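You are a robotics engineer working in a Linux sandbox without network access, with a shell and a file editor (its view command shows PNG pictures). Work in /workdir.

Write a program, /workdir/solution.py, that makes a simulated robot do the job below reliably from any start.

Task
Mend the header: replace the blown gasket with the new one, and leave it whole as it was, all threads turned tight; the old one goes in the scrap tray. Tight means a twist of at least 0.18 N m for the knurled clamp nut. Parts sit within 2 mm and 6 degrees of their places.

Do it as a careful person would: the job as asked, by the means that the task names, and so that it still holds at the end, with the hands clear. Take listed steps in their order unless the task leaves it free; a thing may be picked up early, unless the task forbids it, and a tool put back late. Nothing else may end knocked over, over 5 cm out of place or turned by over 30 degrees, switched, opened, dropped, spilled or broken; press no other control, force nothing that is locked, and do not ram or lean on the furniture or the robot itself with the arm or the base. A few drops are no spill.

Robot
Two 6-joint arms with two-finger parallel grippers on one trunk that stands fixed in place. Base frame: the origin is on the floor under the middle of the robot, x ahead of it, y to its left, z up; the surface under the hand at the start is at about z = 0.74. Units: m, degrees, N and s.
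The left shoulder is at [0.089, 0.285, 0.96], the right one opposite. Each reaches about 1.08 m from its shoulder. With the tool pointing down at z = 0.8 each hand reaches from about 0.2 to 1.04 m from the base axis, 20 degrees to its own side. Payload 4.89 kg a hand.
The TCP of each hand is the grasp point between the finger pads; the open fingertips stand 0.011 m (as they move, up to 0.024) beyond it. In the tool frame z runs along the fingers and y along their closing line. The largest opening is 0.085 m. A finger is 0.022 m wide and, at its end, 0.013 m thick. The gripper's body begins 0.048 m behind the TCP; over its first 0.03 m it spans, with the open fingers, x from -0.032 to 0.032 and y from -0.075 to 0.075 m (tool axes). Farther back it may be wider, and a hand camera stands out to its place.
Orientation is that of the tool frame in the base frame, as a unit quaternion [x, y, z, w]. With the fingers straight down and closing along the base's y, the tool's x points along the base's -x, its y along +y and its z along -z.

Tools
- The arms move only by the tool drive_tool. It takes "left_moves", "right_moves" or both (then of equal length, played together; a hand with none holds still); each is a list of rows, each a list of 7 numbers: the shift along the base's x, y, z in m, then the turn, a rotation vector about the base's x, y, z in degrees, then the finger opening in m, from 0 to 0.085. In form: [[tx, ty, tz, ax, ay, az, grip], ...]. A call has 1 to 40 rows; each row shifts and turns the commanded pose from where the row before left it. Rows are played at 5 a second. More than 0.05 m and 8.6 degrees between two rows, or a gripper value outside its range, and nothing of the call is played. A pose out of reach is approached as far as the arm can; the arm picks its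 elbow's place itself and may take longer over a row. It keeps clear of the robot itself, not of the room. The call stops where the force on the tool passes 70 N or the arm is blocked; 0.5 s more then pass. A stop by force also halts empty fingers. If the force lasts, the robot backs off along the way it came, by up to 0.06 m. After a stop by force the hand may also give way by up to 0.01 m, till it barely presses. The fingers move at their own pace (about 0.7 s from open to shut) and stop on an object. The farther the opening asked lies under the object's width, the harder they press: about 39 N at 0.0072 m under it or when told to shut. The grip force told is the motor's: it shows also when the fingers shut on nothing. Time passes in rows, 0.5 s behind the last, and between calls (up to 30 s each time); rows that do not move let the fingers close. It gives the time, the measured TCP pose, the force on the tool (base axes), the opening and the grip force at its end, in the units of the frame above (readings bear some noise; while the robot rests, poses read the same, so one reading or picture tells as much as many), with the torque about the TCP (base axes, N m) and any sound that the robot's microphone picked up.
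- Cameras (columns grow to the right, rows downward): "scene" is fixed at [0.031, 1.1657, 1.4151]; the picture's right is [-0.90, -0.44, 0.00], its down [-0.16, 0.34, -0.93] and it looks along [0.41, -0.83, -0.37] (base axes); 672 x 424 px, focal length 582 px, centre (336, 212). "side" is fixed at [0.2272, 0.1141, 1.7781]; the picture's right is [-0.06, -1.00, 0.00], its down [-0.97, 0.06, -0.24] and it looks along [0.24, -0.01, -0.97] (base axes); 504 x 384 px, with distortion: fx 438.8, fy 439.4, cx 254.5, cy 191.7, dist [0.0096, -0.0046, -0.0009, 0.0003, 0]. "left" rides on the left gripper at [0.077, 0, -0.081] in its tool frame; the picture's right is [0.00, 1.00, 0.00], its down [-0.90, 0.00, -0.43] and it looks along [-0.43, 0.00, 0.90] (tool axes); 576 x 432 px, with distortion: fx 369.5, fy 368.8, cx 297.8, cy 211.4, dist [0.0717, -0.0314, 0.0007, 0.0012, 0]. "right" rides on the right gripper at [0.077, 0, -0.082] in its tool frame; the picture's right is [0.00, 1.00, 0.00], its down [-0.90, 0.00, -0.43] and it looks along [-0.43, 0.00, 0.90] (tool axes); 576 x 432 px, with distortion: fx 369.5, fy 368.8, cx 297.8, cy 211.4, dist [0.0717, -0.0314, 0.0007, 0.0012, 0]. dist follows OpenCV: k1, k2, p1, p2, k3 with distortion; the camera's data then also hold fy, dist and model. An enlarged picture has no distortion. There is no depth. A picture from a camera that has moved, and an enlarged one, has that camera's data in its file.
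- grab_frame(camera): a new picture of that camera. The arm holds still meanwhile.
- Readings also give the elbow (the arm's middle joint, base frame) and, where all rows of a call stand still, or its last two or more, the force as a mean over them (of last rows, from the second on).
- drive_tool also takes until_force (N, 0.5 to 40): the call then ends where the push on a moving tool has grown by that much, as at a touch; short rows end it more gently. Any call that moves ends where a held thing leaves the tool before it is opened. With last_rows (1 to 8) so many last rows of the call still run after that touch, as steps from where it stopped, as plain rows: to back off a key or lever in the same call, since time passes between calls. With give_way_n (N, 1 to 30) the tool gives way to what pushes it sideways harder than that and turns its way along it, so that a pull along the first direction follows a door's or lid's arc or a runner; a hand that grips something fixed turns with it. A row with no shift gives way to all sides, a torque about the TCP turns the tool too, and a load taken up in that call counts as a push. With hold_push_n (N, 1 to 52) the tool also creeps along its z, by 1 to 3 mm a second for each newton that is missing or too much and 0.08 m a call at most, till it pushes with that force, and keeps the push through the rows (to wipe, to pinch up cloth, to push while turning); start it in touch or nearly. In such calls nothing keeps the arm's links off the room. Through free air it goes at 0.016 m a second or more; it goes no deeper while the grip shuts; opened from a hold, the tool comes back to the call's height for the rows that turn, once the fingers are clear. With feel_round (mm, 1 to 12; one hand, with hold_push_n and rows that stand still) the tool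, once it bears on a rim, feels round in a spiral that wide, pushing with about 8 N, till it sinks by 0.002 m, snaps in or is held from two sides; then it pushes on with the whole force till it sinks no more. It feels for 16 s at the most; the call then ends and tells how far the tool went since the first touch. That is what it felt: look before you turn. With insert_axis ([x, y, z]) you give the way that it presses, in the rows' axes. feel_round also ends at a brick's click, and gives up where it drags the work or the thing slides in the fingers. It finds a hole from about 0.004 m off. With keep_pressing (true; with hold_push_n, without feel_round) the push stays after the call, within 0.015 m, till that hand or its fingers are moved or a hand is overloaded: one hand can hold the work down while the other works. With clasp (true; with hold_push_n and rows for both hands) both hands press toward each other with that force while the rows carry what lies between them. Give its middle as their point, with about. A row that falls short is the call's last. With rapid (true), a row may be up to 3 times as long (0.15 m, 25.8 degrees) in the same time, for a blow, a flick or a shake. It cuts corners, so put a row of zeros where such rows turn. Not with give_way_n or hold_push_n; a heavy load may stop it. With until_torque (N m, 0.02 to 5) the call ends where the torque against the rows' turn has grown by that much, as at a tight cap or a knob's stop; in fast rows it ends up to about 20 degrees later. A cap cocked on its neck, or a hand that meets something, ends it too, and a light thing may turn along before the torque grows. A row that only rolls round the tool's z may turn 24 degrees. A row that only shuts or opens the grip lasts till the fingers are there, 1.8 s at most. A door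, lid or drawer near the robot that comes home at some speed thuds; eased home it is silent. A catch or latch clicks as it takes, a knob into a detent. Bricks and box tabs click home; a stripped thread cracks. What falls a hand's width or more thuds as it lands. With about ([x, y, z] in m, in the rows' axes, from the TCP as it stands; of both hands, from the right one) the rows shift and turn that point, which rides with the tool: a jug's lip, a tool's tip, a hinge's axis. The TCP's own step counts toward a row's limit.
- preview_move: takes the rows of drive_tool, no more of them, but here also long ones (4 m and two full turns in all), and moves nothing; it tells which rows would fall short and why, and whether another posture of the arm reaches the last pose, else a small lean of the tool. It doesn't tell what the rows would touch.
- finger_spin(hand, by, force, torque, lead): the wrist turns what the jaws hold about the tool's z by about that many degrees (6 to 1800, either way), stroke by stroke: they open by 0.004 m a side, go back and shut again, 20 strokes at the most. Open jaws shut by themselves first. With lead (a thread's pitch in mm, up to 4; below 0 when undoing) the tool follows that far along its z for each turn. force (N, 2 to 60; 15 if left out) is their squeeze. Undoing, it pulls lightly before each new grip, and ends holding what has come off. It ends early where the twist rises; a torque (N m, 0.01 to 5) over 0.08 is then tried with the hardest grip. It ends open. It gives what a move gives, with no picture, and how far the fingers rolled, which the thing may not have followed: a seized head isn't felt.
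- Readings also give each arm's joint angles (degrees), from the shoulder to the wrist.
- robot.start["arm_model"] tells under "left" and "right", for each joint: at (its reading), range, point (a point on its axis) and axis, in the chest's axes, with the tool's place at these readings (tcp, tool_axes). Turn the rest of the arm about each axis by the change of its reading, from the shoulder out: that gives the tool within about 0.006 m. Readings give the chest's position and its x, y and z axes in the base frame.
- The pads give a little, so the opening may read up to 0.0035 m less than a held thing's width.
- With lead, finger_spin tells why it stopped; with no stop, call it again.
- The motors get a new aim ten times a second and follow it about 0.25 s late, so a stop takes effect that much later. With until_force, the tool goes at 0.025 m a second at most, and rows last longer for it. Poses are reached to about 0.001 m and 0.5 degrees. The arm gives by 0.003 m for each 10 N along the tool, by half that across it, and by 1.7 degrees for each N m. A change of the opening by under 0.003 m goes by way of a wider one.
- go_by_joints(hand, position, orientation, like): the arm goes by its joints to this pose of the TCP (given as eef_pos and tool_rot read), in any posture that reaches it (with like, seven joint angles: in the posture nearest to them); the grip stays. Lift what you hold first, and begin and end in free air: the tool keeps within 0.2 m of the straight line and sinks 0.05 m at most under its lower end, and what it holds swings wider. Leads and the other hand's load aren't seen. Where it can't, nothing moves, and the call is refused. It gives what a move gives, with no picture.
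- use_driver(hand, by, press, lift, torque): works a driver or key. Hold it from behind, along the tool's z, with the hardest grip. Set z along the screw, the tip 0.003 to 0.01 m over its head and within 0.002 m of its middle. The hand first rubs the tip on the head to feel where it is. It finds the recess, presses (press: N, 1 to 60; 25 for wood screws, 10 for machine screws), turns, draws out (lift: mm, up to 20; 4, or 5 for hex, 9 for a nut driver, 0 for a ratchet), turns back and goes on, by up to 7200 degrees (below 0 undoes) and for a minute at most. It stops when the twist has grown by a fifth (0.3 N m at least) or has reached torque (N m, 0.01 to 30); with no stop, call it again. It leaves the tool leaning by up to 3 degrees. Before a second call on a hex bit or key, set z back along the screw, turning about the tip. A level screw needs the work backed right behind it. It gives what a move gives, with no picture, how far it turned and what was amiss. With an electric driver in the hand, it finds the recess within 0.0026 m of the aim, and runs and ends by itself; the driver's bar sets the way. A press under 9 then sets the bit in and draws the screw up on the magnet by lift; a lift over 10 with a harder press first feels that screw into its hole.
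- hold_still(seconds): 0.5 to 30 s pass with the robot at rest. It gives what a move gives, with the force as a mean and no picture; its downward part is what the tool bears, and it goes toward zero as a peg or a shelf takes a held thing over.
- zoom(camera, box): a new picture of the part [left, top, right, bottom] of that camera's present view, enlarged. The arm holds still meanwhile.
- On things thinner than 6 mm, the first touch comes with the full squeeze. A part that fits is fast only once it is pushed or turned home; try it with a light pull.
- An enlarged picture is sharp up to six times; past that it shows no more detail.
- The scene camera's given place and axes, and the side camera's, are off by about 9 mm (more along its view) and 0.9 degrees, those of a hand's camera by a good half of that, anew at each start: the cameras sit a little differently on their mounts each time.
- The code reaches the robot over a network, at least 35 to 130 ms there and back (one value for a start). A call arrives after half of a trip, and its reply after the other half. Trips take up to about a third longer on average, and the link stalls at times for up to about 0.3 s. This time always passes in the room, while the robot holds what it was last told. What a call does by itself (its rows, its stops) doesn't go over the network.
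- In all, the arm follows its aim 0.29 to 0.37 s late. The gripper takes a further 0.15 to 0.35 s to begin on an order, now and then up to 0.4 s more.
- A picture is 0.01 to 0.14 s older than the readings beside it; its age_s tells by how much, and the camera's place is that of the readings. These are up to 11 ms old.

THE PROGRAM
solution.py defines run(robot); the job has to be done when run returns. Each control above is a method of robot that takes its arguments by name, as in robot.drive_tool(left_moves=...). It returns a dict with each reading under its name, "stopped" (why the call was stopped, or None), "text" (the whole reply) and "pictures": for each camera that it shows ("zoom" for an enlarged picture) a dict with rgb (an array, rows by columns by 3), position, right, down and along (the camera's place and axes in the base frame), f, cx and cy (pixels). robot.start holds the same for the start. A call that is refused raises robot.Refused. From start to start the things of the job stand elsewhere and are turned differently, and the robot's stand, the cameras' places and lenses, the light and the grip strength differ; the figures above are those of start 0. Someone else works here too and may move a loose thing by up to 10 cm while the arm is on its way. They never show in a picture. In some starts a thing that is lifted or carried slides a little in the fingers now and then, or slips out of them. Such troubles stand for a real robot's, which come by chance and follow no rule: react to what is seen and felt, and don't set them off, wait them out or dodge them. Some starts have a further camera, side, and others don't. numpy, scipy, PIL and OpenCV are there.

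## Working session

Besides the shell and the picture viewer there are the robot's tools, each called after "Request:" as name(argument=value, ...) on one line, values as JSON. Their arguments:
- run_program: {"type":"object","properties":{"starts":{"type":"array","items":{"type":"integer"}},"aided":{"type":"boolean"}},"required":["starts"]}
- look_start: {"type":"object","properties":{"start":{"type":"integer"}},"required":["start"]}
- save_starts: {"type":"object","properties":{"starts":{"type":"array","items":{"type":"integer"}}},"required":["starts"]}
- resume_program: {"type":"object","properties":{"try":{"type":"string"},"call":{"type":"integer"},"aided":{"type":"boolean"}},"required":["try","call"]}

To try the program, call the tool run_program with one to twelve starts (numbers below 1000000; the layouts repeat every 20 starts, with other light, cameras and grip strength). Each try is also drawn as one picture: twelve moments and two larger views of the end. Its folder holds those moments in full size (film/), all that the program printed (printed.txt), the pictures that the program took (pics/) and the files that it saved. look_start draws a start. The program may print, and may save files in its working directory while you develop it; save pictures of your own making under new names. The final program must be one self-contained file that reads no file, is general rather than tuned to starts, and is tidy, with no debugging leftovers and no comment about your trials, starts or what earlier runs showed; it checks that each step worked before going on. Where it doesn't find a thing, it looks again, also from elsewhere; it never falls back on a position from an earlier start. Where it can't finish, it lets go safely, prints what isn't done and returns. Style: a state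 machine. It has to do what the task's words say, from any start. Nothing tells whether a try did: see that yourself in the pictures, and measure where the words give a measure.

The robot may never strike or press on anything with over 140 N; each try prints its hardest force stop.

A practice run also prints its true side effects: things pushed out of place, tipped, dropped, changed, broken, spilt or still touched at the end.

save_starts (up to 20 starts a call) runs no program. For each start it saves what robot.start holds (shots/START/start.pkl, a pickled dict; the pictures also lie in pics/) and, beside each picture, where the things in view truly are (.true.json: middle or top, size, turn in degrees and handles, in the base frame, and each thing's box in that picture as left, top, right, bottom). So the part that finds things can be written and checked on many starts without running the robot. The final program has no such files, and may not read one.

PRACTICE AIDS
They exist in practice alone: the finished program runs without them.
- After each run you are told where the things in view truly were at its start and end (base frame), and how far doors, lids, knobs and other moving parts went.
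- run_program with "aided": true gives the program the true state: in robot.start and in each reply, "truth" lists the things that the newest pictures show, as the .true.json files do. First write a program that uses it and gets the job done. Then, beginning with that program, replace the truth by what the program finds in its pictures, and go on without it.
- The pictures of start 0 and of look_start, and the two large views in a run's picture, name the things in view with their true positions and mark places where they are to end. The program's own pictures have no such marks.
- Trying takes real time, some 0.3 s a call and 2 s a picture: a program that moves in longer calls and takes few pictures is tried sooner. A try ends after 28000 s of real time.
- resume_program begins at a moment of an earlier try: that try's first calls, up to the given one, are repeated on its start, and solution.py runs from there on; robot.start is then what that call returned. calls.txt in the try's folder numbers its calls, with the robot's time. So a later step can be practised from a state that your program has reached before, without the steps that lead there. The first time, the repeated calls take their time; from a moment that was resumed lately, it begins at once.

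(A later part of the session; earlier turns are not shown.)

```bash
cd /workdir/dev; cat hook.py drops.py mks.sh tr.py lg.py mk.py ed.py t17.py; ls ../runs | tail -30
```

```text
# ================= development hooks (not part of the final program)
import json as _json, pickle as _pickle, traceback as _tb
_NAMES={'new gasket':'new gasket','old gasket':'blown gasket','casting':'header casting','yoke':'clamp yoke','first nut':'knurled clamp nut','second nut':'knurled clamp nut','scrap tray':'scrap tray'}
_HALF={'new gasket':(0,0,1),'old gasket':(0,0,1),'casting':(0,29,16.5),'yoke':(0,0,17),'first nut':(0,0,8),'second nut':(0,0,8),'scrap tray':(0,0,4)}
class _Proxy:
    def __init__(s,robot): s._r=robot; s.start=robot.start; s.Refused=robot.Refused; s.log=[]; s.n=0; s.t=0; s.job=None; s.truth={}; s.state=''; s.trace=open('trace.txt','w'); s.calls=0
    def say(s,*a): print('%.0f'%s.t,'#%d'%s.calls,*a,file=s.trace,flush=True)
    def __getattr__(s,name):
        f=getattr(s._r,name)
        def g(**k):
            r=f(**k); s.t=r.get('t',s.t); j=s.job; s.calls+=1
            for nm in set(_NAMES.values()):
                c=[t for t in r.get('truth') or [] if t['name']==nm]
                if c: s.truth[nm]=c
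            if name=='grab_frame':
                s.n+=1; p=dict(r['pictures'][k['camera']]); h=j.arm.pose
                p.update(tcp=h.p,quat=h.R.as_quat(),truth=r.get('truth'),opening=j.arm.read('opening'),mount=[*j.mount.p,*j.mount.R.as_quat()],wood=j.wood)
                p['rgb']=cv2.imencode('.png',p['rgb'])[1]
                tag='p%03d_%s_%s'%(s.n,s.state.replace('_',''),j.part.name.replace(' ','') if j.part else ''); _pickle.dump(p,open(tag+'.pkl','wb')); s.say('  pic',tag)
            elif 'left_eef_pos' in r:
                s.log.append(dict(t=s.t,n=s.calls,call=name,state=s.state,pos=r['left_eef_pos'],quat=r['left_tool_rot'],F=r['left_wrist_force'],T=r['left_ft_torque'],op=r['left_opening'],gf=r['left_grasp_force'],stopped=r['stopped'],sound=r.get('sound'),truth=[(t['name'],t.get('centre') or t.get('top'),t['yaw'],t.get('tilt')) for t in r.get('truth') or [] if t['name'] in _NAMES.values()]))
                if r['stopped']: s.say('  stop',r['left_eef_pos'],r['left_wrist_force'],r['left_ft_torque'],r['stopped'].split('): ')[-1][:60])
                if r.get('sound'): s.say('  SOUND',r['sound']); print('SOUND',s.t,r['sound'])
            return r
        return g
    def err(s,part):
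        if not part or not part.pose: return ''
        out='at %s yaw %.1f tilt %.1f'%(np.round(part.pose.p*1e3,1),part.pose.yaw,part.pose.tilt)
        mid=part.pose.apply(np.array(_HALF[part.name])*MM); T=[(np.array(t.get('centre') or t['top']),t) for t in s.truth.get(_NAMES[part.name],[])]
        if T:
            c,raw=min(T,key=lambda t:np.linalg.norm(t[0]-mid)); per=part.shape.period
            out+=' err %s %.1f tilt %s'%(np.round((mid-c)*1e3,1),(part.pose.yaw-raw['yaw']+per/2)%per-per/2,raw.get('tilt'))
        return out
def run(robot):
    np.set_printoptions(suppress=True)
    R=_Proxy(robot); job=R.job=Job(R); seq=[]
    rng=np.random.default_rng(int(abs(sum(robot.start['left_eef_pos']))*1e4)+int(robot.start['pictures']['left']['rgb'].sum()%1000)); asked=[]
    A=job.arm; drive0=A.drive; plan={'at':None,'n':0}
    def arm_drop():
        nm=job.part.name; plan['at']=None
        if plan['n']<DROP.get('max',0) and list(asked).count(nm)<2 and rng.random()<DROP.get((nm,job.goal),DROP.get(nm,DROP.get('any',0))): plan['at']=rng.uniform(*DROP.get('way',(0.04,0.3)))
    def drive(rows,**o):
        rows=np.array(rows,float)
        if A.loaded and plan['at'] is not None:
            way=np.cumsum(np.linalg.norm(rows[:,:3],axis=1)); k=np.searchsorted(way,plan['at']); plan['at']-=way[-1]
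            if k<len(rows):
                k=max(0,k-2); rows=rows[:k+4].copy(); rows[k:,6]=min(0.085,A.read('opening')+0.008); A.loaded=False; plan['at']=None; plan['n']+=1; asked.append(job.part.name)
                drive0(rows,**o); drive0(A.still()*2); R.say('  DROP',job.part.name,np.round(A.pose.p,3)); seq.append('drop'); raise Slipped
        return drive0(rows,**o)
    A.drive=drive
    def wrap(name):
        f=getattr(job,name)
        def g(*a,**k):
            R.state=name; R.say(name.upper(),job.part.name if job.part else '',job.goal,R.err(job.part)); seq.append(name)
            if name=='lift': arm_drop()
            return f(*a,**k)
        setattr(job,name,g)
    for name in STATES: wrap(name)
    def note(name):
        f=getattr(job,name)
        def g(*a,**k):
            r=f(*a,**k)
            if name=='see_hold': R.say('  hold',r,np.round(job.held.p*1e3,1),R.err(job.part))
            elif name=='thread_on': R.say('  thread_on',r)
            else: R.say('  '+name,getattr(a[0] if a else None,'name',''),R.err(a[0]) if a else '')
            seq.append(name); return r
        setattr(job,name,g)
    for name in ('see_hold','search','shed_gasket','thread_on'): note(name)
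    bg=job.best_grip
    def best_grip():
        g=bg(); R.say('  grip %s cost %.0f yaw %.0f lean %.0f'%(g.use,g.cost,upright(g.hand).yaw-180,lean_of(g.hand)),np.round(g.hand.p*1e3)); return g
    job.best_grip=best_grip
    sa=job.spot_askew
    def spot_askew(v,p):
        r=sa(v,p); R.say('  askew',r and round(r.support,2)); return r
    job.spot_askew=spot_askew
    _fit=fit
    def spy(views,shape,start,freedom,*a,**k):
        r=_fit(views,shape,start,freedom,*a,**k)
        if (not a or a[0] is FINE) and r[1]>0.45 and len(views)==1: R.say('    fit %.2f paint %.2f'%(r[1],views[0].painted(shape,r[0])),np.round(r[0].p*1e3,1),'tilt %.0f'%r[0].tilt)
        return r
    globals()['fit']=spy
    try: job.run()
    except Exception: print(_tb.format_exc()[-900:])
    finally:
        _json.dump(R.log,open('log.json','w')); print('t %.0f'%R.t,{k:seq.count(k) for k in ('find','drop','recover','set_right','drag','back_off')})
STATES=('find_header','measure_header','survey_bench','find','grasp','lift','lay_down','scrap','set_right','drag','put_on','unscrew','screw_down','recover','back_off','finish')
DROP={}
DROP={'max':4,'any':0.4,'way':(0.04,0.28)}
#!/bin/sh
# mks.sh [extra files]: builds solution.py
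cd /workdir/dev; cat geo.py shapes.py see.py motion.py bench.py job.py "$@" > ../solution.py; python3 -m py_compile ../solution.py && wc -l ../solution.py
# tr.py RUN [n lines] [from time]: compact trace from the last DROP/RECOVER on
import sys,re,glob
run=sys.argv[1]; n=int(sys.argv[2]) if len(sys.argv)>2 else 20
L=[l.rstrip() for l in open(f'/workdir/runs/{run}/trace.txt')]
t0=float(sys.argv[3]) if len(sys.argv)>3 else max([float(l.split()[0]) for l in L if 'RECOVER' in l] or [0])
out=[]; pic=''
for l in L:
    if float(l.split()[0])<t0 or '  fit' in l: continue
    if '  pic' in l: pic=l.split()[-1][:4]; continue
    l=re.sub(r'\s+',' ',l); w=l.split()
    if w[2].isupper() and w[2] not in('DROP','SOUND'):
        out.append([w[0]+' '+w[2]]); continue
    l=' '.join(w[2:]).replace('the force on the tool changed by as much as was asked; the c','touch')
    l=re.sub(r'^(search) [a-z ]+? at',pic+r' \1',l); l=re.sub(r'^hold',pic+' hold',l); l=re.sub(r'(?<=\d)\.\d?(?=[ \]])','',l) if not l.startswith(('stop','DROP')) else re.sub(r'\] \[.*\]',']',l)[:90]
    (out[-1] if out else out).append(l) if out else None
print('==',run)
for o in out[:n]: print(' | '.join(o))
import json,sys
from lib import *
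L=json.load(open(f'../runs/{sys.argv[1]}/log.json'))
for l in L:
    if float(sys.argv[2])<=l['t']<=float(sys.argv[3]):
        P=Pose(l['pos'],Rot.from_quat(l['quat'])); print(l['n'],l['t'],l['state'],np.round(P.p*1e3,1),'yaw %.0f lean %.0f'%((upright(P).yaw)%360-180,lean_of(P)),l['F'],'op %.1f gf %.0f'%(l['op']*1e3,l['gf']),(l['stopped'] or '').split('): ')[-1][:40],l['sound'] or '',*[t[1:] for t in l['truth'] if len(sys.argv)>4 and sys.argv[4] in t[0]])
import sys,glob,pickle,cv2,numpy as np
# usage: mk.py cols scale run/tag ... ; tag may carry :l,t,r,b
def get(spec):
    spec,*box=spec.split(':'); d,tag=spec.split('/'); k=0
    if '#' in tag: tag,k=tag.split('#'); k=int(k)
    f=sorted(glob.glob(f'/workdir/runs/{d}/*_{tag}.pkl') or glob.glob(f'/workdir/runs/{d}/{tag}*.pkl'))[k]
    im=pickle.load(open(f,'rb'))['rgb']
    if im.ndim<3: im=cv2.imdecode(im,1)
    im=np.ascontiguousarray(im[:,:,::-1])
    if box: l,t,r,b=map(int,box[0].split(',')); im=cv2.resize(im[t:b,l:r],(576,432),interpolation=cv2.INTER_CUBIC)
    return cv2.resize(im,(576,432)),d.split('_')[1]+' '+f.split('/')[-1][:-4]
cols,sc=int(sys.argv[1]),float(sys.argv[2]); ims=[]
for s in sys.argv[3:]:
    im,n=get(s); im=cv2.resize(im,None,fx=sc,fy=sc,interpolation=cv2.INTER_AREA); cv2.putText(im,n,(4,14),0,0.5,(0,255,255),1); ims.append(im)
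while len(ims)%cols: ims.append(ims[0]*0)
cv2.imwrite('/workdir/pics/m.png',np.vstack([np.hstack(ims[j:j+cols]) for j in range(0,len(ims),cols)]))
def edit(name,*pairs):
    s=open(name if name.endswith('.py') else '/workdir/dev/'+name+'.py').read()
    for a,b in pairs:
        assert s.count(a)==1,(name,s.count(a),a[:60])
        s=s.replace(a,b)
    open(name if name.endswith('.py') else '/workdir/dev/'+name+'.py','w').write(s)
def between(name,a,b):
    s=open(name if name.endswith('.py') else '/workdir/dev/'+name+'.py').read(); i=s.index(a); return s[i:s.index(b,i)] if b else s[i:]
from t10 import *
def job(run):
    j=mock(run); start=pickle.load(open(sorted(glob.glob('/workdir/shots/*/start.pkl'))[0],'rb'))
    class Rb: pass
    rb=Rb(); rb.start=start; j.arm=Arm(rb,'left'); j.mount=j.views[-1].hand.inv()*Pose(j.views[-1].eye,Rot.from_matrix(j.views[-1].axes)); j.tries=0; j.survey_bench(); return j
def show(j,tag=''):
    t0=time.time(); g=j.best_grip(); print('  %-11s %-6s %s cost %4.0f yaw %4.0f lean %3.0f %.1fs'%(j.part.name,tag,g.use,g.cost,(upright(g.hand).yaw)%360-180,lean_of(g.hand),time.time()-t0),end=''); return g
if __name__=='__main__':
  for run in sys.argv[1:]:
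    t0=time.time(); j=job(run); print(run,np.round(j.header.p,3),'%.0fs'%(time.time()-t0))
    for part,goal in j.steps[:-1]:
        j.part=part; g=show(j,goal[4:]); j.held=g.hand.inv()*part.pose
        t0=time.time()
        if goal=='the bench':
            lying=Pose(j.header.p,turn('z',part.pose.yaw)); to=part.spot=j.make_room(part,lying,[lying*j.held.inv()])*lying
        elif goal=='the tray': to=j.tray.pose.raised(0.004)
        else: to=part.place; part.spot=None
        h=j.best_hand(Grip(0,same*j.held.inv()) for same in part.alike(to)); print('  -> %s cost %.0f %.1fs'%(np.round((to.p-j.header.p)*1e3),h.cost,time.time()-t0)); j.held=None; part.pose=to
023_start18
023_start26
023_start27
023_start28
023_start29
023_start30
024_start18
024_start26
024_start27
024_start28
024_start29
024_start30
024_start31
024_start33
024_start34
024_start35
024_start36
024_start37
025_start18
025_start26
025_start27
025_start28
025_start29
025_start30
025_start31
025_start33
025_start34
025_start35
025_start36
025_start37
```

```bash
cd /workdir; mkdir -p dev_v3 && cp dev/{geo,shapes,see,motion,bench,job}.py dev_v3/; dev/mks.sh
```

```text
1586 ../solution.py
```

Request:
run_program(starts=[38,39,40,41,42,43,44,45,46,47,48,49])

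```text
start 38: the program ran to its end; ended at 704 s after 251 calls; force stops 0; side effects: wh header is still touched; picture: runs/026_start38/film.png
truly, at the start (base frame, m): new gasket middle [0.44, 0.024, 0.759], turned -101.0 degrees; header casting middle [0.456, 0.175, 0.788], turned -90.0 degrees; clamp yoke middle [0.427, 0.175, 0.798], turned -90.0 degrees; knurled clamp nut middle [0.427, 0.21, 0.823], turned -90.0 degrees; knurled clamp nut middle [0.427, 0.14, 0.823], turned -90.0 degrees; blown gasket middle [0.427, 0.175, 0.771], turned -90.0 degrees; scrap tray top [0.316, 0.001, 0.744], turned -83.0 degrees; wet header leaflet middle [0.625, 0.103, 0.873], turned -92.0 degrees; gasket rest middle [0.44, 0.024, 0.749], turned -101.0 degrees; scrap tray middle [0.316, 0.001, 0.751], turned -83.0 degrees; whistle lever middle [0.333, -0.209, 0.764], turned -90.0 degrees; valve spring middle [0.263, -0.16, 0.759], turned -90.0 degrees; whistle leaflet middle [0.631, -0.335, 0.873], turned -90.0 degrees; steel ball middle [0.263, -0.21, 0.761], turned -90.0 degrees
truly, at the end (base frame, m): new gasket middle [0.44, 0.024, 0.759], turned -101.0 degrees; header casting middle [0.2, 0.167, 0.764], turned -59.0 degrees; clamp yoke middle [0.438, -0.085, 0.757], turned -135.0 degrees; knurled clamp nut middle [0.316, 0.256, 0.748], turned 46.0 degrees; knurled clamp nut middle [0.327, 0.105, 0.748], turned 42.0 degrees; blown gasket middle [0.427, 0.175, 0.771], turned -90.0 degrees; scrap tray top [0.316, 0.001, 0.744], turned -83.0 degrees; scrap tray middle [0.316, 0.001, 0.751], turned -83.0 degrees; gasket rest middle [0.44, 0.024, 0.749], turned -101.0 degrees; valve spring middle [0.263, -0.16, 0.759], turned -90.0 degrees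; whistle bell middle [0.333, -0.435, 0.773], turned -90.0 degrees; whistle leaflet middle [0.631, -0.335, 0.873], turned -90.0 degrees; spacer sleeve middle [0.333, -0.37, 0.771], turned -90.0 degrees; steel ball middle [0.263, -0.21, 0.761], turned -90.0 degrees; copper washer middle [0.263, -0.45, 0.759], turned -90.0 degrees; valve bonnet middle [0.263, -0.385, 0.768], turned -90.0 degrees
Stopped: a move was stopped (fell short). Not done: casting to the bench, old gasket to the tray, new gasket to the header, casting to the header, yoke to the header, first nut to the header, second nut to the header.

start 39: the program ran to its end; ended at 799 s after 372 calls; force stops 0; side effects: none; picture: runs/026_start39/film.png
truly, at the start (base frame, m): new gasket middle [0.511, -0.124, 0.759], turned -70.0 degrees; header casting middle [0.506, 0.075, 0.788], turned -90.0 degrees; clamp yoke middle [0.477, 0.075, 0.798], turned -90.0 degrees; knurled clamp nut middle [0.477, 0.11, 0.823], turned -90.0 degrees; knurled clamp nut middle [0.477, 0.04, 0.823], turned -90.0 degrees; blown gasket middle [0.477, 0.075, 0.771], turned -90.0 degrees; scrap tray top [0.359, -0.05, 0.744], turned -63.0 degrees; gasket rest middle [0.511, -0.124, 0.749], turned -70.0 degrees; wet header leaflet middle [0.681, 0.005, 0.873], turned -90.0 degrees; whistle lever middle [0.383, -0.309, 0.764], turned -90.0 degrees; scrap tray middle [0.359, -0.05, 0.751], turned -63.0 degrees; valve spring middle [0.313, -0.26, 0.759], turned -90.0 degrees; whistle leaflet middle [0.681, -0.435, 0.873], turned -90.0 degrees; steel ball middle [0.313, -0.31, 0.761], turned -90.0 degrees; acorn nut middle [0.389, -0.413, 0.763], turned -90.0 degrees; valve plunger middle [0.313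, -0.365, 0.763], turned -90.0 degrees
truly, at the end (base frame, m): new gasket middle [0.477, 0.074, 0.771], turned -90.0 degrees; header casting middle [0.506, 0.075, 0.788], turned -91.0 degrees; clamp yoke middle [0.477, 0.075, 0.798], turned -90.0 degrees; knurled clamp nut middle [0.477, 0.11, 0.823], turned 10.0 degrees; knurled clamp nut middle [0.477, 0.04, 0.823], turned 25.0 degrees; blown gasket middle [0.362, -0.052, 0.745], turned -63.0 degrees; scrap tray top [0.359, -0.05, 0.744], turned -63.0 degrees; scrap tray middle [0.359, -0.05, 0.751], turned -63.0 degrees; wet header leaflet middle [0.681, 0.005, 0.873], turned -90.0 degrees; gasket rest middle [0.511, -0.124, 0.749], turned -70.0 degrees; whistle bell middle [0.383, -0.535, 0.773], turned -90.0 degrees; spacer sleeve middle [0.383, -0.47, 0.771], turned -90.0 degrees; acorn nut middle [0.389, -0.413, 0.763], turned -90.0 degrees; valve bonnet middle [0.313, -0.485, 0.768], turned -90.0 degrees; whistle leaflet middle [0.681, -0.435, 0.873], turned -90.0 degrees; copper washer middle [0.313, -0.55, 0.759], turned -90.0 degrees
The header is mended.

start 40: the program ran to its end; ended at 821 s after 374 calls; force stops 0; side effects: none; picture: runs/026_start40/film.png
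truly, at the start (base frame, m): new gasket middle [0.512, -0.073, 0.759], turned -107.0 degrees; header casting middle [0.556, 0.125, 0.788], turned -90.0 degrees; clamp yoke middle [0.527, 0.125, 0.798], turned -90.0 degrees; knurled clamp nut middle [0.527, 0.16, 0.823], turned -90.0 degrees; knurled clamp nut middle [0.527, 0.09, 0.823], turned -90.0 degrees; blown gasket middle [0.527, 0.125, 0.771], turned -90.0 degrees; scrap tray top [0.395, -0.066, 0.744], turned -93.0 degrees; whistle leaflet middle [0.731, -0.385, 0.873], turned -90.0 degrees; wet header leaflet middle [0.731, 0.055, 0.873], turned -90.0 degrees; gasket rest middle [0.512, -0.073, 0.749], turned -107.0 degrees; whistle lever middle [0.433, -0.259, 0.764], turned -90.0 degrees; acorn nut middle [0.439, -0.363, 0.763], turned -90.0 degrees; spacer sleeve middle [0.433, -0.42, 0.771], turned -90.0 degrees; valve spring middle [0.363, -0.21, 0.759], turned -90.0 degrees; steel ball middle [0.363, -0.26, 0.761], turned -90.0 degrees; valve plunger middle [0.363, -0.315, 0.763], turned -90.0 degrees
truly, at the end (base frame, m): new gasket middle [0.526, 0.124, 0.771], turned -90.0 degrees; header casting middle [0.556, 0.126, 0.788], turned -90.0 degrees; clamp yoke middle [0.527, 0.125, 0.798], turned -90.0 degrees; knurled clamp nut middle [0.527, 0.16, 0.823], turned -13.0 degrees; knurled clamp nut middle [0.527, 0.09, 0.823], turned 20.0 degrees; blown gasket middle [0.395, -0.065, 0.745], turned -93.0 degrees; scrap tray top [0.395, -0.066, 0.744], turned -93.0 degrees; wet header leaflet middle [0.731, 0.055, 0.873], turned -90.0 degrees; gasket rest middle [0.512, -0.073, 0.749], turned -107.0 degrees; scrap tray middle [0.395, -0.066, 0.751], turned -93.0 degrees; whistle bell middle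 [0.433, -0.485, 0.773], turned -90.0 degrees; spacer sleeve middle [0.433, -0.42, 0.771], turned -90.0 degrees; valve bonnet middle [0.363, -0.435, 0.768], turned -90.0 degrees; copper washer middle [0.363, -0.5, 0.759], turned -90.0 degrees; acorn nut middle [0.439, -0.363, 0.763], turned -90.0 degrees; pivot pin middle [0.36, -0.37, 0.761], turned -90.0 degrees
The header is mended.

start 41: the program ran to its end; ended at 768 s after 363 calls; force stops 0; side effects: none; picture: runs/026_start41/film.png
truly, at the start (base frame, m): new gasket middle [0.471, -0.12, 0.759], turned -86.0 degrees; header casting middle [0.456, 0.075, 0.788], turned -90.0 degrees; clamp yoke middle [0.427, 0.075, 0.798], turned -90.0 degrees; knurled clamp nut middle [0.427, 0.11, 0.823], turned -90.0 degrees; knurled clamp nut middle [0.427, 0.04, 0.823], turned -90.0 degrees; blown gasket middle [0.427, 0.075, 0.771], turned -90.0 degrees; scrap tray top [0.302, -0.021, 0.744], turned -76.0 degrees; whistle leaflet middle [0.631, -0.435, 0.873], turned -90.0 degrees; wet header leaflet middle [0.626, 0.003, 0.873], turned -92.0 degrees; gasket rest middle [0.471, -0.12, 0.749], turned -86.0 degrees
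truly, at the end (base frame, m): new gasket middle [0.427, 0.076, 0.771], turned -90.0 degrees; header casting middle [0.456, 0.075, 0.788], turned -90.0 degrees; clamp yoke middle [0.427, 0.075, 0.798], turned -90.0 degrees; knurled clamp nut middle [0.427, 0.11, 0.823], turned 26.0 degrees; knurled clamp nut middle [0.427, 0.04, 0.823], turned 56.0 degrees; blown gasket middle [0.303, -0.02, 0.745], turned -75.0 degrees; scrap tray top [0.302, -0.021, 0.744], turned -76.0 degrees; scrap tray middle [0.302, -0.021, 0.751], turned -76.0 degrees; wet header leaflet middle [0.626, 0.003, 0.873], turned -92.0 degrees; gasket rest middle [0.471, -0.12, 0.749], turned -86.0 degrees; whistle leaflet middle [0.631, -0.435, 0.873], turned -90.0 degrees; whistle bell middle [0.333, -0.535, 0.773], turned -90.0 degrees; spacer sleeve middle [0.333, -0.47, 0.771], turned -90.0 degrees; acorn nut middle [0.339, -0.413, 0.763], turned -90.0 degrees; valve bonnet middle [0.263, -0.485, 0.768], turned -90.0 degrees; whistle parts board middle [0.299, -0.435, 0.753], turned -90.0 degrees
The header is mended.

start 42: the program ran to its end; ended at 885 s after 385 calls; force stops 0; side effects: none; picture: runs/026_start42/film.png
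truly, at the start (base frame, m): new gasket middle [0.579, -0.095, 0.759], turned -90.0 degrees; header casting middle [0.556, 0.125, 0.788], turned -90.0 degrees; clamp yoke middle [0.527, 0.125, 0.798], turned -90.0 degrees; knurled clamp nut middle [0.527, 0.16, 0.823], turned -90.0 degrees; knurled clamp nut middle [0.527, 0.09, 0.823], turned -90.0 degrees; blown gasket middle [0.527, 0.125, 0.771], turned -90.0 degrees; scrap tray top [0.427, -0.031, 0.744], turned -95.0 degrees; gasket rest middle [0.579, -0.095, 0.749], turned -90.0 degrees; wet header leaflet middle [0.731, 0.055, 0.873], turned -90.0 degrees; scrap tray middle [0.427, -0.031, 0.751], turned -95.0 degrees; whistle lever middle [0.433, -0.259, 0.764], turned -90.0 degrees; valve spring middle [0.363, -0.21, 0.759], turned -90.0 degrees; steel ball middle [0.363, -0.26, 0.761], turned -90.0 degrees; valve plunger middle [0.363, -0.315, 0.763], turned -90.0 degrees; whistle leaflet middle [0.731, -0.385, 0.873], turned -90.0 degrees; acorn nut middle [0.439, -0.363, 0.763], turned -90.0 degrees
truly, at the end (base frame, m): new gasket middle [0.527, 0.125, 0.771], turned -90.0 degrees; header casting middle [0.556, 0.125, 0.788], turned -90.0 degrees; clamp yoke middle [0.527, 0.125, 0.798], turned -90.0 degrees; knurled clamp nut middle [0.527, 0.16, 0.823], turned 43.0 degrees; knurled clamp nut middle [0.527, 0.09, 0.823], turned 32.0 degrees; blown gasket middle [0.428, -0.029, 0.745], turned -95.0 degrees; scrap tray top [0.427, -0.031, 0.744], turned -95.0 degrees; scrap tray middle [0.427, -0.031, 0.751], turned -95.0 degrees; wet header leaflet middle [0.731, 0.055, 0.873], turned -90.0 degrees; whistle bell middle [0.433, -0.485, 0.773], turned -90.0 degrees; gasket rest middle [0.579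, -0.095, 0.749], turned -90.0 degrees; spacer sleeve middle [0.433, -0.42, 0.771], turned -90.0 degrees; valve bonnet middle [0.363, -0.435, 0.768], turned -90.0 degrees; copper washer middle [0.363, -0.5, 0.759], turned -90.0 degrees; acorn nut middle [0.439, -0.363, 0.763], turned -90.0 degrees; pivot pin middle [0.36, -0.37, 0.761], turned -90.0 degrees
The header is mended.

start 43: the program ran to its end; ended at 801 s after 365 calls; force stops 0; side effects: none; picture: runs/026_start43/film.png
truly, at the start (base frame, m): new gasket middle [0.44, 0.017, 0.759], turned -84.0 degrees; header casting middle [0.556, 0.125, 0.788], turned -90.0 degrees; clamp yoke middle [0.527, 0.125, 0.798], turned -90.0 degrees; knurled clamp nut middle [0.527, 0.16, 0.823], turned -90.0 degrees; knurled clamp nut middle [0.527, 0.09, 0.823], turned -90.0 degrees; blown gasket middle [0.527, 0.125, 0.771], turned -90.0 degrees; scrap tray top [0.39, 0.188, 0.744], turned -94.0 degrees; wet header leaflet middle [0.727, 0.052, 0.873], turned -91.0 degrees; gasket rest middle [0.44, 0.017, 0.749], turned -84.0 degrees; whistle lever middle [0.433, -0.259, 0.764], turned -90.0 degrees; valve spring middle [0.363, -0.21, 0.759], turned -90.0 degrees; scrap tray middle [0.39, 0.188, 0.751], turned -94.0 degrees; steel ball middle [0.363, -0.26, 0.761], turned -90.0 degrees; whistle leaflet middle [0.731, -0.385, 0.873], turned -90.0 degrees; valve plunger middle [0.363, -0.315, 0.763], turned -90.0 degrees
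truly, at the end (base frame, m): new gasket middle [0.527, 0.126, 0.771], turned -90.0 degrees; header casting middle [0.556, 0.125, 0.788], turned -90.0 degrees; clamp yoke middle [0.526, 0.125, 0.798], turned -90.0 degrees; knurled clamp nut middle [0.527, 0.16, 0.823], turned 55.0 degrees; knurled clamp nut middle [0.527, 0.09, 0.823], turned -64.0 degrees; blown gasket middle [0.392, 0.19, 0.745], turned -94.0 degrees; scrap tray top [0.39, 0.188, 0.744], turned -94.0 degrees; scrap tray middle [0.39, 0.188, 0.751], turned -94.0 degrees; gasket rest middle [0.44, 0.017, 0.749], turned -84.0 degrees; wet header leaflet middle [0.727, 0.052, 0.873], turned -91.0 degrees; whistle bell middle [0.433, -0.485, 0.773], turned -90.0 degrees; spacer sleeve middle [0.433, -0.42, 0.771], turned -90.0 degrees; valve bonnet middle [0.363, -0.435, 0.768], turned -90.0 degrees; copper washer middle [0.363, -0.5, 0.759], turned -90.0 degrees; acorn nut middle [0.439, -0.363, 0.763], turned -90.0 degrees; pivot pin middle [0.361, -0.37, 0.761], turned -90.0 degrees
The header is mended.

start 44: the program ran to its end; ended at 763 s after 297 calls; force stops 0; side effects: none; picture: runs/026_start44/film.png
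truly, at the start (base frame, m): new gasket middle [0.633, -0.143, 0.759], turned -93.0 degrees; header casting middle [0.656, 0.075, 0.788], turned -90.0 degrees; clamp yoke middle [0.627, 0.075, 0.798], turned -90.0 degrees; knurled clamp nut middle [0.627, 0.11, 0.823], turned -90.0 degrees; knurled clamp nut middle [0.627, 0.04, 0.823], turned -90.0 degrees; blown gasket middle [0.627, 0.075, 0.771], turned -90.0 degrees; scrap tray top [0.502, -0.037, 0.744], turned 85.0 degrees; whistle leaflet middle [0.831, -0.435, 0.873], turned -90.0 degrees; whistle lever middle [0.533, -0.309, 0.764], turned -90.0 degrees; gasket rest middle [0.633, -0.143, 0.749], turned -93.0 degrees; acorn nut middle [0.539, -0.413, 0.763], turned -90.0 degrees; spacer sleeve middle [0.533, -0.47, 0.771], turned -90.0 degrees; steel ball middle [0.463, -0.31, 0.761], turned -90.0 degrees; valve plunger middle [0.463, -0.365, 0.763], turned -90.0 degrees; valve spring middle [0.463, -0.26, 0.759], turned -90.0 degrees; whistle parts board middle [0.499, -0.435, 0.753], turned -90.0 degrees
truly, at the end (base frame, m): new gasket middle [0.633, -0.143, 0.759], turned -93.0 degrees; header casting middle [0.656, 0.075, 0.788], turned -90.0 degrees; clamp yoke middle [0.518, 0.168, 0.757], turned 131.0 degrees; knurled clamp nut middle [0.545, -0.144, 0.748], turned 43.0 degrees; knurled clamp nut middle [0.626, -0.042, 0.748], turned 81.0 degrees; blown gasket middle [0.627, 0.075, 0.771], turned -90.0 degrees; scrap tray top [0.502, -0.037, 0.744], turned 85.0 degrees; scrap tray middle [0.502, -0.037, 0.751], turned 85.0 degrees; whistle bell middle [0.533, -0.535, 0.773], turned -90.0 degrees; valve bonnet middle [0.463, -0.485, 0.768], turned -90.0 degrees; spacer sleeve middle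 [0.533, -0.47, 0.771], turned -90.0 degrees; copper washer middle [0.463, -0.55, 0.759], turned -90.0 degrees; pivot pin middle [0.461, -0.42, 0.761], turned -90.0 degrees; gasket rest middle [0.633, -0.143, 0.749], turned -93.0 degrees; valve plunger middle [0.463, -0.365, 0.763], turned -90.0 degrees; acorn nut middle [0.539, -0.413, 0.763], turned -90.0 degrees
Stopped: the yoke does not get to the bench. Not done: yoke to the bench, casting to the bench, old gasket to the tray, new gasket to the header, casting to the header, yoke to the header, first nut to the header, second nut to the header.

start 45: the program ran to its end; ended at 856 s after 406 calls; force stops 0; side effects: none; picture: runs/026_start45/film.png
truly, at the start (base frame, m): new gasket middle [0.6, -0.084, 0.759], turned -107.0 degrees; header casting middle [0.656, 0.075, 0.788], turned -90.0 degrees; clamp yoke middle [0.627, 0.075, 0.798], turned -90.0 degrees; knurled clamp nut middle [0.627, 0.11, 0.823], turned -90.0 degrees; knurled clamp nut middle [0.627, 0.04, 0.823], turned -90.0 degrees; blown gasket middle [0.627, 0.075, 0.771], turned -90.0 degrees; scrap tray top [0.464, -0.028, 0.744], turned -86.0 degrees; whistle leaflet middle [0.831, -0.435, 0.873], turned -90.0 degrees; whistle lever middle [0.533, -0.309, 0.764], turned -90.0 degrees; acorn nut middle [0.539, -0.413, 0.763], turned -90.0 degrees; steel ball middle [0.463, -0.31, 0.761], turned -90.0 degrees; valve spring middle [0.463, -0.26, 0.759], turned -90.0 degrees; spacer sleeve middle [0.533, -0.47, 0.771], turned -90.0 degrees; valve plunger middle [0.463, -0.365, 0.763], turned -90.0 degrees; gasket rest middle [0.6, -0.084, 0.749], turned -107.0 degrees; whistle parts board middle [0.499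, -0.435, 0.753], turned -90.0 degrees
truly, at the end (base frame, m): new gasket middle [0.627, 0.075, 0.771], turned -90.0 degrees; header casting middle [0.656, 0.075, 0.788], turned -90.0 degrees; clamp yoke middle [0.627, 0.075, 0.798], turned -90.0 degrees; knurled clamp nut middle [0.627, 0.11, 0.823], turned 22.0 degrees; knurled clamp nut middle [0.627, 0.04, 0.823], turned -68.0 degrees; blown gasket middle [0.464, -0.026, 0.745], turned -86.0 degrees; scrap tray top [0.464, -0.028, 0.744], turned -86.0 degrees; scrap tray middle [0.464, -0.028, 0.751], turned -86.0 degrees; gasket rest middle [0.6, -0.084, 0.749], turned -107.0 degrees; wet header leaflet middle [0.822, 0.002, 0.873], turned -91.0 degrees; whistle bell middle [0.533, -0.535, 0.773], turned -90.0 degrees; valve bonnet middle [0.463, -0.485, 0.768], turned -90.0 degrees; spacer sleeve middle [0.533, -0.47, 0.771], turned -90.0 degrees; copper washer middle [0.463, -0.55, 0.759], turned -90.0 degrees; pivot pin middle [0.46, -0.42, 0.761], turned -90.0 degrees; valve plunger middle [0.463, -0.365, 0.763], turned -90.0 degrees
The header is mended.

start 46: the program ran to its end; ended at 981 s after 425 calls; force stops 0; side effects: none; picture: runs/026_start46/film.png
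truly, at the start (base frame, m): new gasket middle [0.562, -0.013, 0.759], turned -97.0 degrees; header casting middle [0.606, 0.175, 0.788], turned -90.0 degrees; clamp yoke middle [0.577, 0.175, 0.798], turned -90.0 degrees; knurled clamp nut middle [0.577, 0.21, 0.823], turned -90.0 degrees; knurled clamp nut middle [0.577, 0.14, 0.823], turned -90.0 degrees; blown gasket middle [0.577, 0.175, 0.771], turned -90.0 degrees; scrap tray top [0.458, 0.053, 0.744], turned -91.0 degrees; gasket rest middle [0.562, -0.013, 0.749], turned -97.0 degrees; scrap tray middle [0.458, 0.053, 0.751], turned -91.0 degrees; whistle lever middle [0.483, -0.209, 0.764], turned -90.0 degrees; valve spring middle [0.413, -0.16, 0.759], turned -90.0 degrees; wet header leaflet middle [0.778, 0.103, 0.873], turned -90.0 degrees; steel ball middle [0.413, -0.21, 0.761], turned -90.0 degrees; valve plunger middle [0.413, -0.265, 0.763], turned -90.0 degrees; acorn nut middle [0.489, -0.313, 0.763], turned -90.0 degrees; pivot pin middle [0.41, -0.32, 0.761], turned -90.0 degrees
truly, at the end (base frame, m): new gasket middle [0.577, 0.174, 0.771], turned -90.0 degrees; header casting middle [0.606, 0.174, 0.788], turned -90.0 degrees; clamp yoke middle [0.577, 0.176, 0.798], turned -90.0 degrees; knurled clamp nut middle [0.577, 0.21, 0.823], turned 25.0 degrees; knurled clamp nut middle [0.577, 0.14, 0.823], turned -27.0 degrees; blown gasket middle [0.458, 0.053, 0.745], turned -91.0 degrees; scrap tray top [0.458, 0.053, 0.744], turned -91.0 degrees; scrap tray middle [0.458, 0.053, 0.751], turned -91.0 degrees; wet header leaflet middle [0.778, 0.103, 0.873], turned -90.0 degrees; gasket rest middle [0.562, -0.013, 0.749], turned -97.0 degrees; whistle bell middle [0.483, -0.435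, 0.773], turned -90.0 degrees; copper washer middle [0.413, -0.45, 0.759], turned -90.0 degrees; valve bonnet middle [0.413, -0.385, 0.768], turned -90.0 degrees; spacer sleeve middle [0.483, -0.37, 0.771], turned -90.0 degrees; pivot pin middle [0.41, -0.32, 0.761], turned -90.0 degrees; whistle parts board middle [0.449, -0.335, 0.753], turned -90.0 degrees
The header is mended.

start 47: the program ran to its end; ended at 840 s after 362 calls; force stops 0; side effects: none; picture: runs/026_start47/film.png
truly, at the start (base frame, m): new gasket middle [0.536, -0.179, 0.759], turned -98.0 degrees; header casting middle [0.556, 0.025, 0.788], turned -90.0 degrees; clamp yoke middle [0.527, 0.025, 0.798], turned -90.0 degrees; knurled clamp nut middle [0.527, 0.06, 0.823], turned -90.0 degrees; knurled clamp nut middle [0.527, -0.01, 0.823], turned -90.0 degrees; blown gasket middle [0.527, 0.025, 0.771], turned -90.0 degrees; scrap tray top [0.393, -0.168, 0.744], turned -72.0 degrees; whistle leaflet middle [0.731, -0.485, 0.873], turned -90.0 degrees; wet header leaflet middle [0.731, -0.045, 0.873], turned -90.0 degrees; whistle lever middle [0.433, -0.359, 0.764], turned -90.0 degrees; acorn nut middle [0.439, -0.463, 0.763], turned -90.0 degrees; spacer sleeve middle [0.433, -0.52, 0.771], turned -90.0 degrees; gasket rest middle [0.536, -0.179, 0.749], turned -98.0 degrees; whistle bell middle [0.433, -0.585, 0.773], turned -90.0 degrees; whistle parts board middle [0.399, -0.485, 0.753], turned -90.0 degrees; valve plunger middle [0.363, -0.415, 0.763], turned -90.0 degrees
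truly, at the end (base frame, m): new gasket middle [0.528, 0.026, 0.771], turned -90.0 degrees; header casting middle [0.556, 0.026, 0.788], turned -90.0 degrees; clamp yoke middle [0.527, 0.025, 0.798], turned -90.0 degrees; knurled clamp nut middle [0.527, 0.06, 0.823], turned 16.0 degrees; knurled clamp nut middle [0.527, -0.01, 0.823], turned 41.0 degrees; blown gasket middle [0.395, -0.169, 0.745], turned -72.0 degrees; scrap tray top [0.393, -0.168, 0.744], turned -72.0 degrees; wet header leaflet middle [0.731, -0.045, 0.873], turned -90.0 degrees; gasket rest middle [0.536, -0.179, 0.749], turned -98.0 degrees; scrap tray middle [0.393, -0.168, 0.751], turned -72.0 degrees; spacer sleeve middle [0.433, -0.52, 0.771], turned -90.0 degrees; whistle bell middle [0.433, -0.585, 0.773], turned -90.0 degrees; acorn nut middle [0.439, -0.463, 0.763], turned -90.0 degrees; valve bonnet middle [0.363, -0.535, 0.768], turned -90.0 degrees; valve plunger middle [0.363, -0.415, 0.763], turned -90.0 degrees; pivot pin middle [0.36, -0.47, 0.761], turned -90.0 degrees
The header is mended.

start 48: the program ran to its end; ended at 849 s after 391 calls; force stops 0; side effects: none; picture: runs/026_start48/film.png
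truly, at the start (base frame, m): new gasket middle [0.566, -0.106, 0.759], turned -99.0 degrees; header casting middle [0.556, 0.075, 0.788], turned -90.0 degrees; clamp yoke middle [0.527, 0.075, 0.798], turned -90.0 degrees; knurled clamp nut middle [0.527, 0.11, 0.823], turned -90.0 degrees; knurled clamp nut middle [0.527, 0.04, 0.823], turned -90.0 degrees; blown gasket middle [0.527, 0.075, 0.771], turned -90.0 degrees; scrap tray top [0.417, -0.077, 0.744], turned -81.0 degrees; gasket rest middle [0.566, -0.106, 0.749], turned -99.0 degrees; wet header leaflet middle [0.731, 0.005, 0.873], turned -90.0 degrees; scrap tray middle [0.417, -0.077, 0.751], turned -81.0 degrees; whistle lever middle [0.433, -0.309, 0.764], turned -90.0 degrees; valve spring middle [0.363, -0.26, 0.759], turned -90.0 degrees; steel ball middle [0.363, -0.31, 0.761], turned -90.0 degrees; valve plunger middle [0.363, -0.365, 0.763], turned -90.0 degrees; acorn nut middle [0.439, -0.413, 0.763], turned -90.0 degrees; whistle leaflet middle [0.731, -0.435, 0.873], turned -90.0 degrees
truly, at the end (base frame, m): new gasket middle [0.527, 0.075, 0.771], turned -90.0 degrees; header casting middle [0.556, 0.075, 0.788], turned -90.0 degrees; clamp yoke middle [0.527, 0.075, 0.798], turned -90.0 degrees; knurled clamp nut middle [0.527, 0.11, 0.823], turned -62.0 degrees; knurled clamp nut middle [0.527, 0.04, 0.823], turned -67.0 degrees; blown gasket middle [0.415, -0.076, 0.745], turned -81.0 degrees; scrap tray top [0.417, -0.077, 0.744], turned -81.0 degrees; scrap tray middle [0.417, -0.077, 0.751], turned -81.0 degrees; wet header leaflet middle [0.731, 0.005, 0.873], turned -90.0 degrees; gasket rest middle [0.566, -0.106, 0.749], turned -99.0 degrees; whistle bell middle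 [0.433, -0.535, 0.773], turned -90.0 degrees; spacer sleeve middle [0.433, -0.47, 0.771], turned -90.0 degrees; valve bonnet middle [0.363, -0.485, 0.768], turned -90.0 degrees; acorn nut middle [0.439, -0.413, 0.763], turned -90.0 degrees; copper washer middle [0.363, -0.55, 0.759], turned -90.0 degrees; pivot pin middle [0.36, -0.42, 0.761], turned -90.0 degrees
The header is mended.

start 49: the program ran to its end; ended at 846 s after 375 calls; force stops 0; side effects: none; picture: runs/026_start49/film.png
truly, at the start (base frame, m): new gasket middle [0.398, -0.135, 0.759], turned -84.0 degrees; header casting middle [0.456, 0.075, 0.788], turned -90.0 degrees; clamp yoke middle [0.427, 0.075, 0.798], turned -90.0 degrees; knurled clamp nut middle [0.427, 0.11, 0.823], turned -90.0 degrees; knurled clamp nut middle [0.427, 0.04, 0.823], turned -90.0 degrees; blown gasket middle [0.427, 0.075, 0.771], turned -90.0 degrees; scrap tray top [0.285, -0.011, 0.744], turned -85.0 degrees; wet header leaflet middle [0.631, 0.005, 0.873], turned -90.0 degrees; whistle leaflet middle [0.631, -0.435, 0.873], turned -90.0 degrees; gasket rest middle [0.398, -0.135, 0.749], turned -84.0 degrees; whistle lever middle [0.333, -0.309, 0.764], turned -90.0 degrees
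truly, at the end (base frame, m): new gasket middle [0.426, 0.074, 0.771], turned -90.0 degrees; header casting middle [0.456, 0.075, 0.788], turned -90.0 degrees; clamp yoke middle [0.428, 0.075, 0.798], turned -90.0 degrees; knurled clamp nut middle [0.427, 0.11, 0.823], turned 56.0 degrees; knurled clamp nut middle [0.427, 0.04, 0.823], turned -35.0 degrees; blown gasket middle [0.284, -0.011, 0.745], turned -85.0 degrees; scrap tray top [0.284, -0.011, 0.744], turned -85.0 degrees; scrap tray middle [0.284, -0.011, 0.751], turned -85.0 degrees; wet header leaflet middle [0.631, 0.005, 0.873], turned -90.0 degrees; gasket rest middle [0.398, -0.135, 0.749], turned -84.0 degrees; whistle leaflet middle [0.631, -0.435, 0.873], turned -90.0 degrees; whistle bell middle [0.333, -0.535, 0.773], turned -90.0 degrees; spacer sleeve middle [0.333, -0.47, 0.771], turned -90.0 degrees; acorn nut middle [0.339, -0.413, 0.763], turned -90.0 degrees; valve bonnet middle [0.263, -0.485, 0.768], turned -90.0 degrees; whistle parts board middle [0.299, -0.435, 0.753], turned -90.0 degrees
The header is mended.
```

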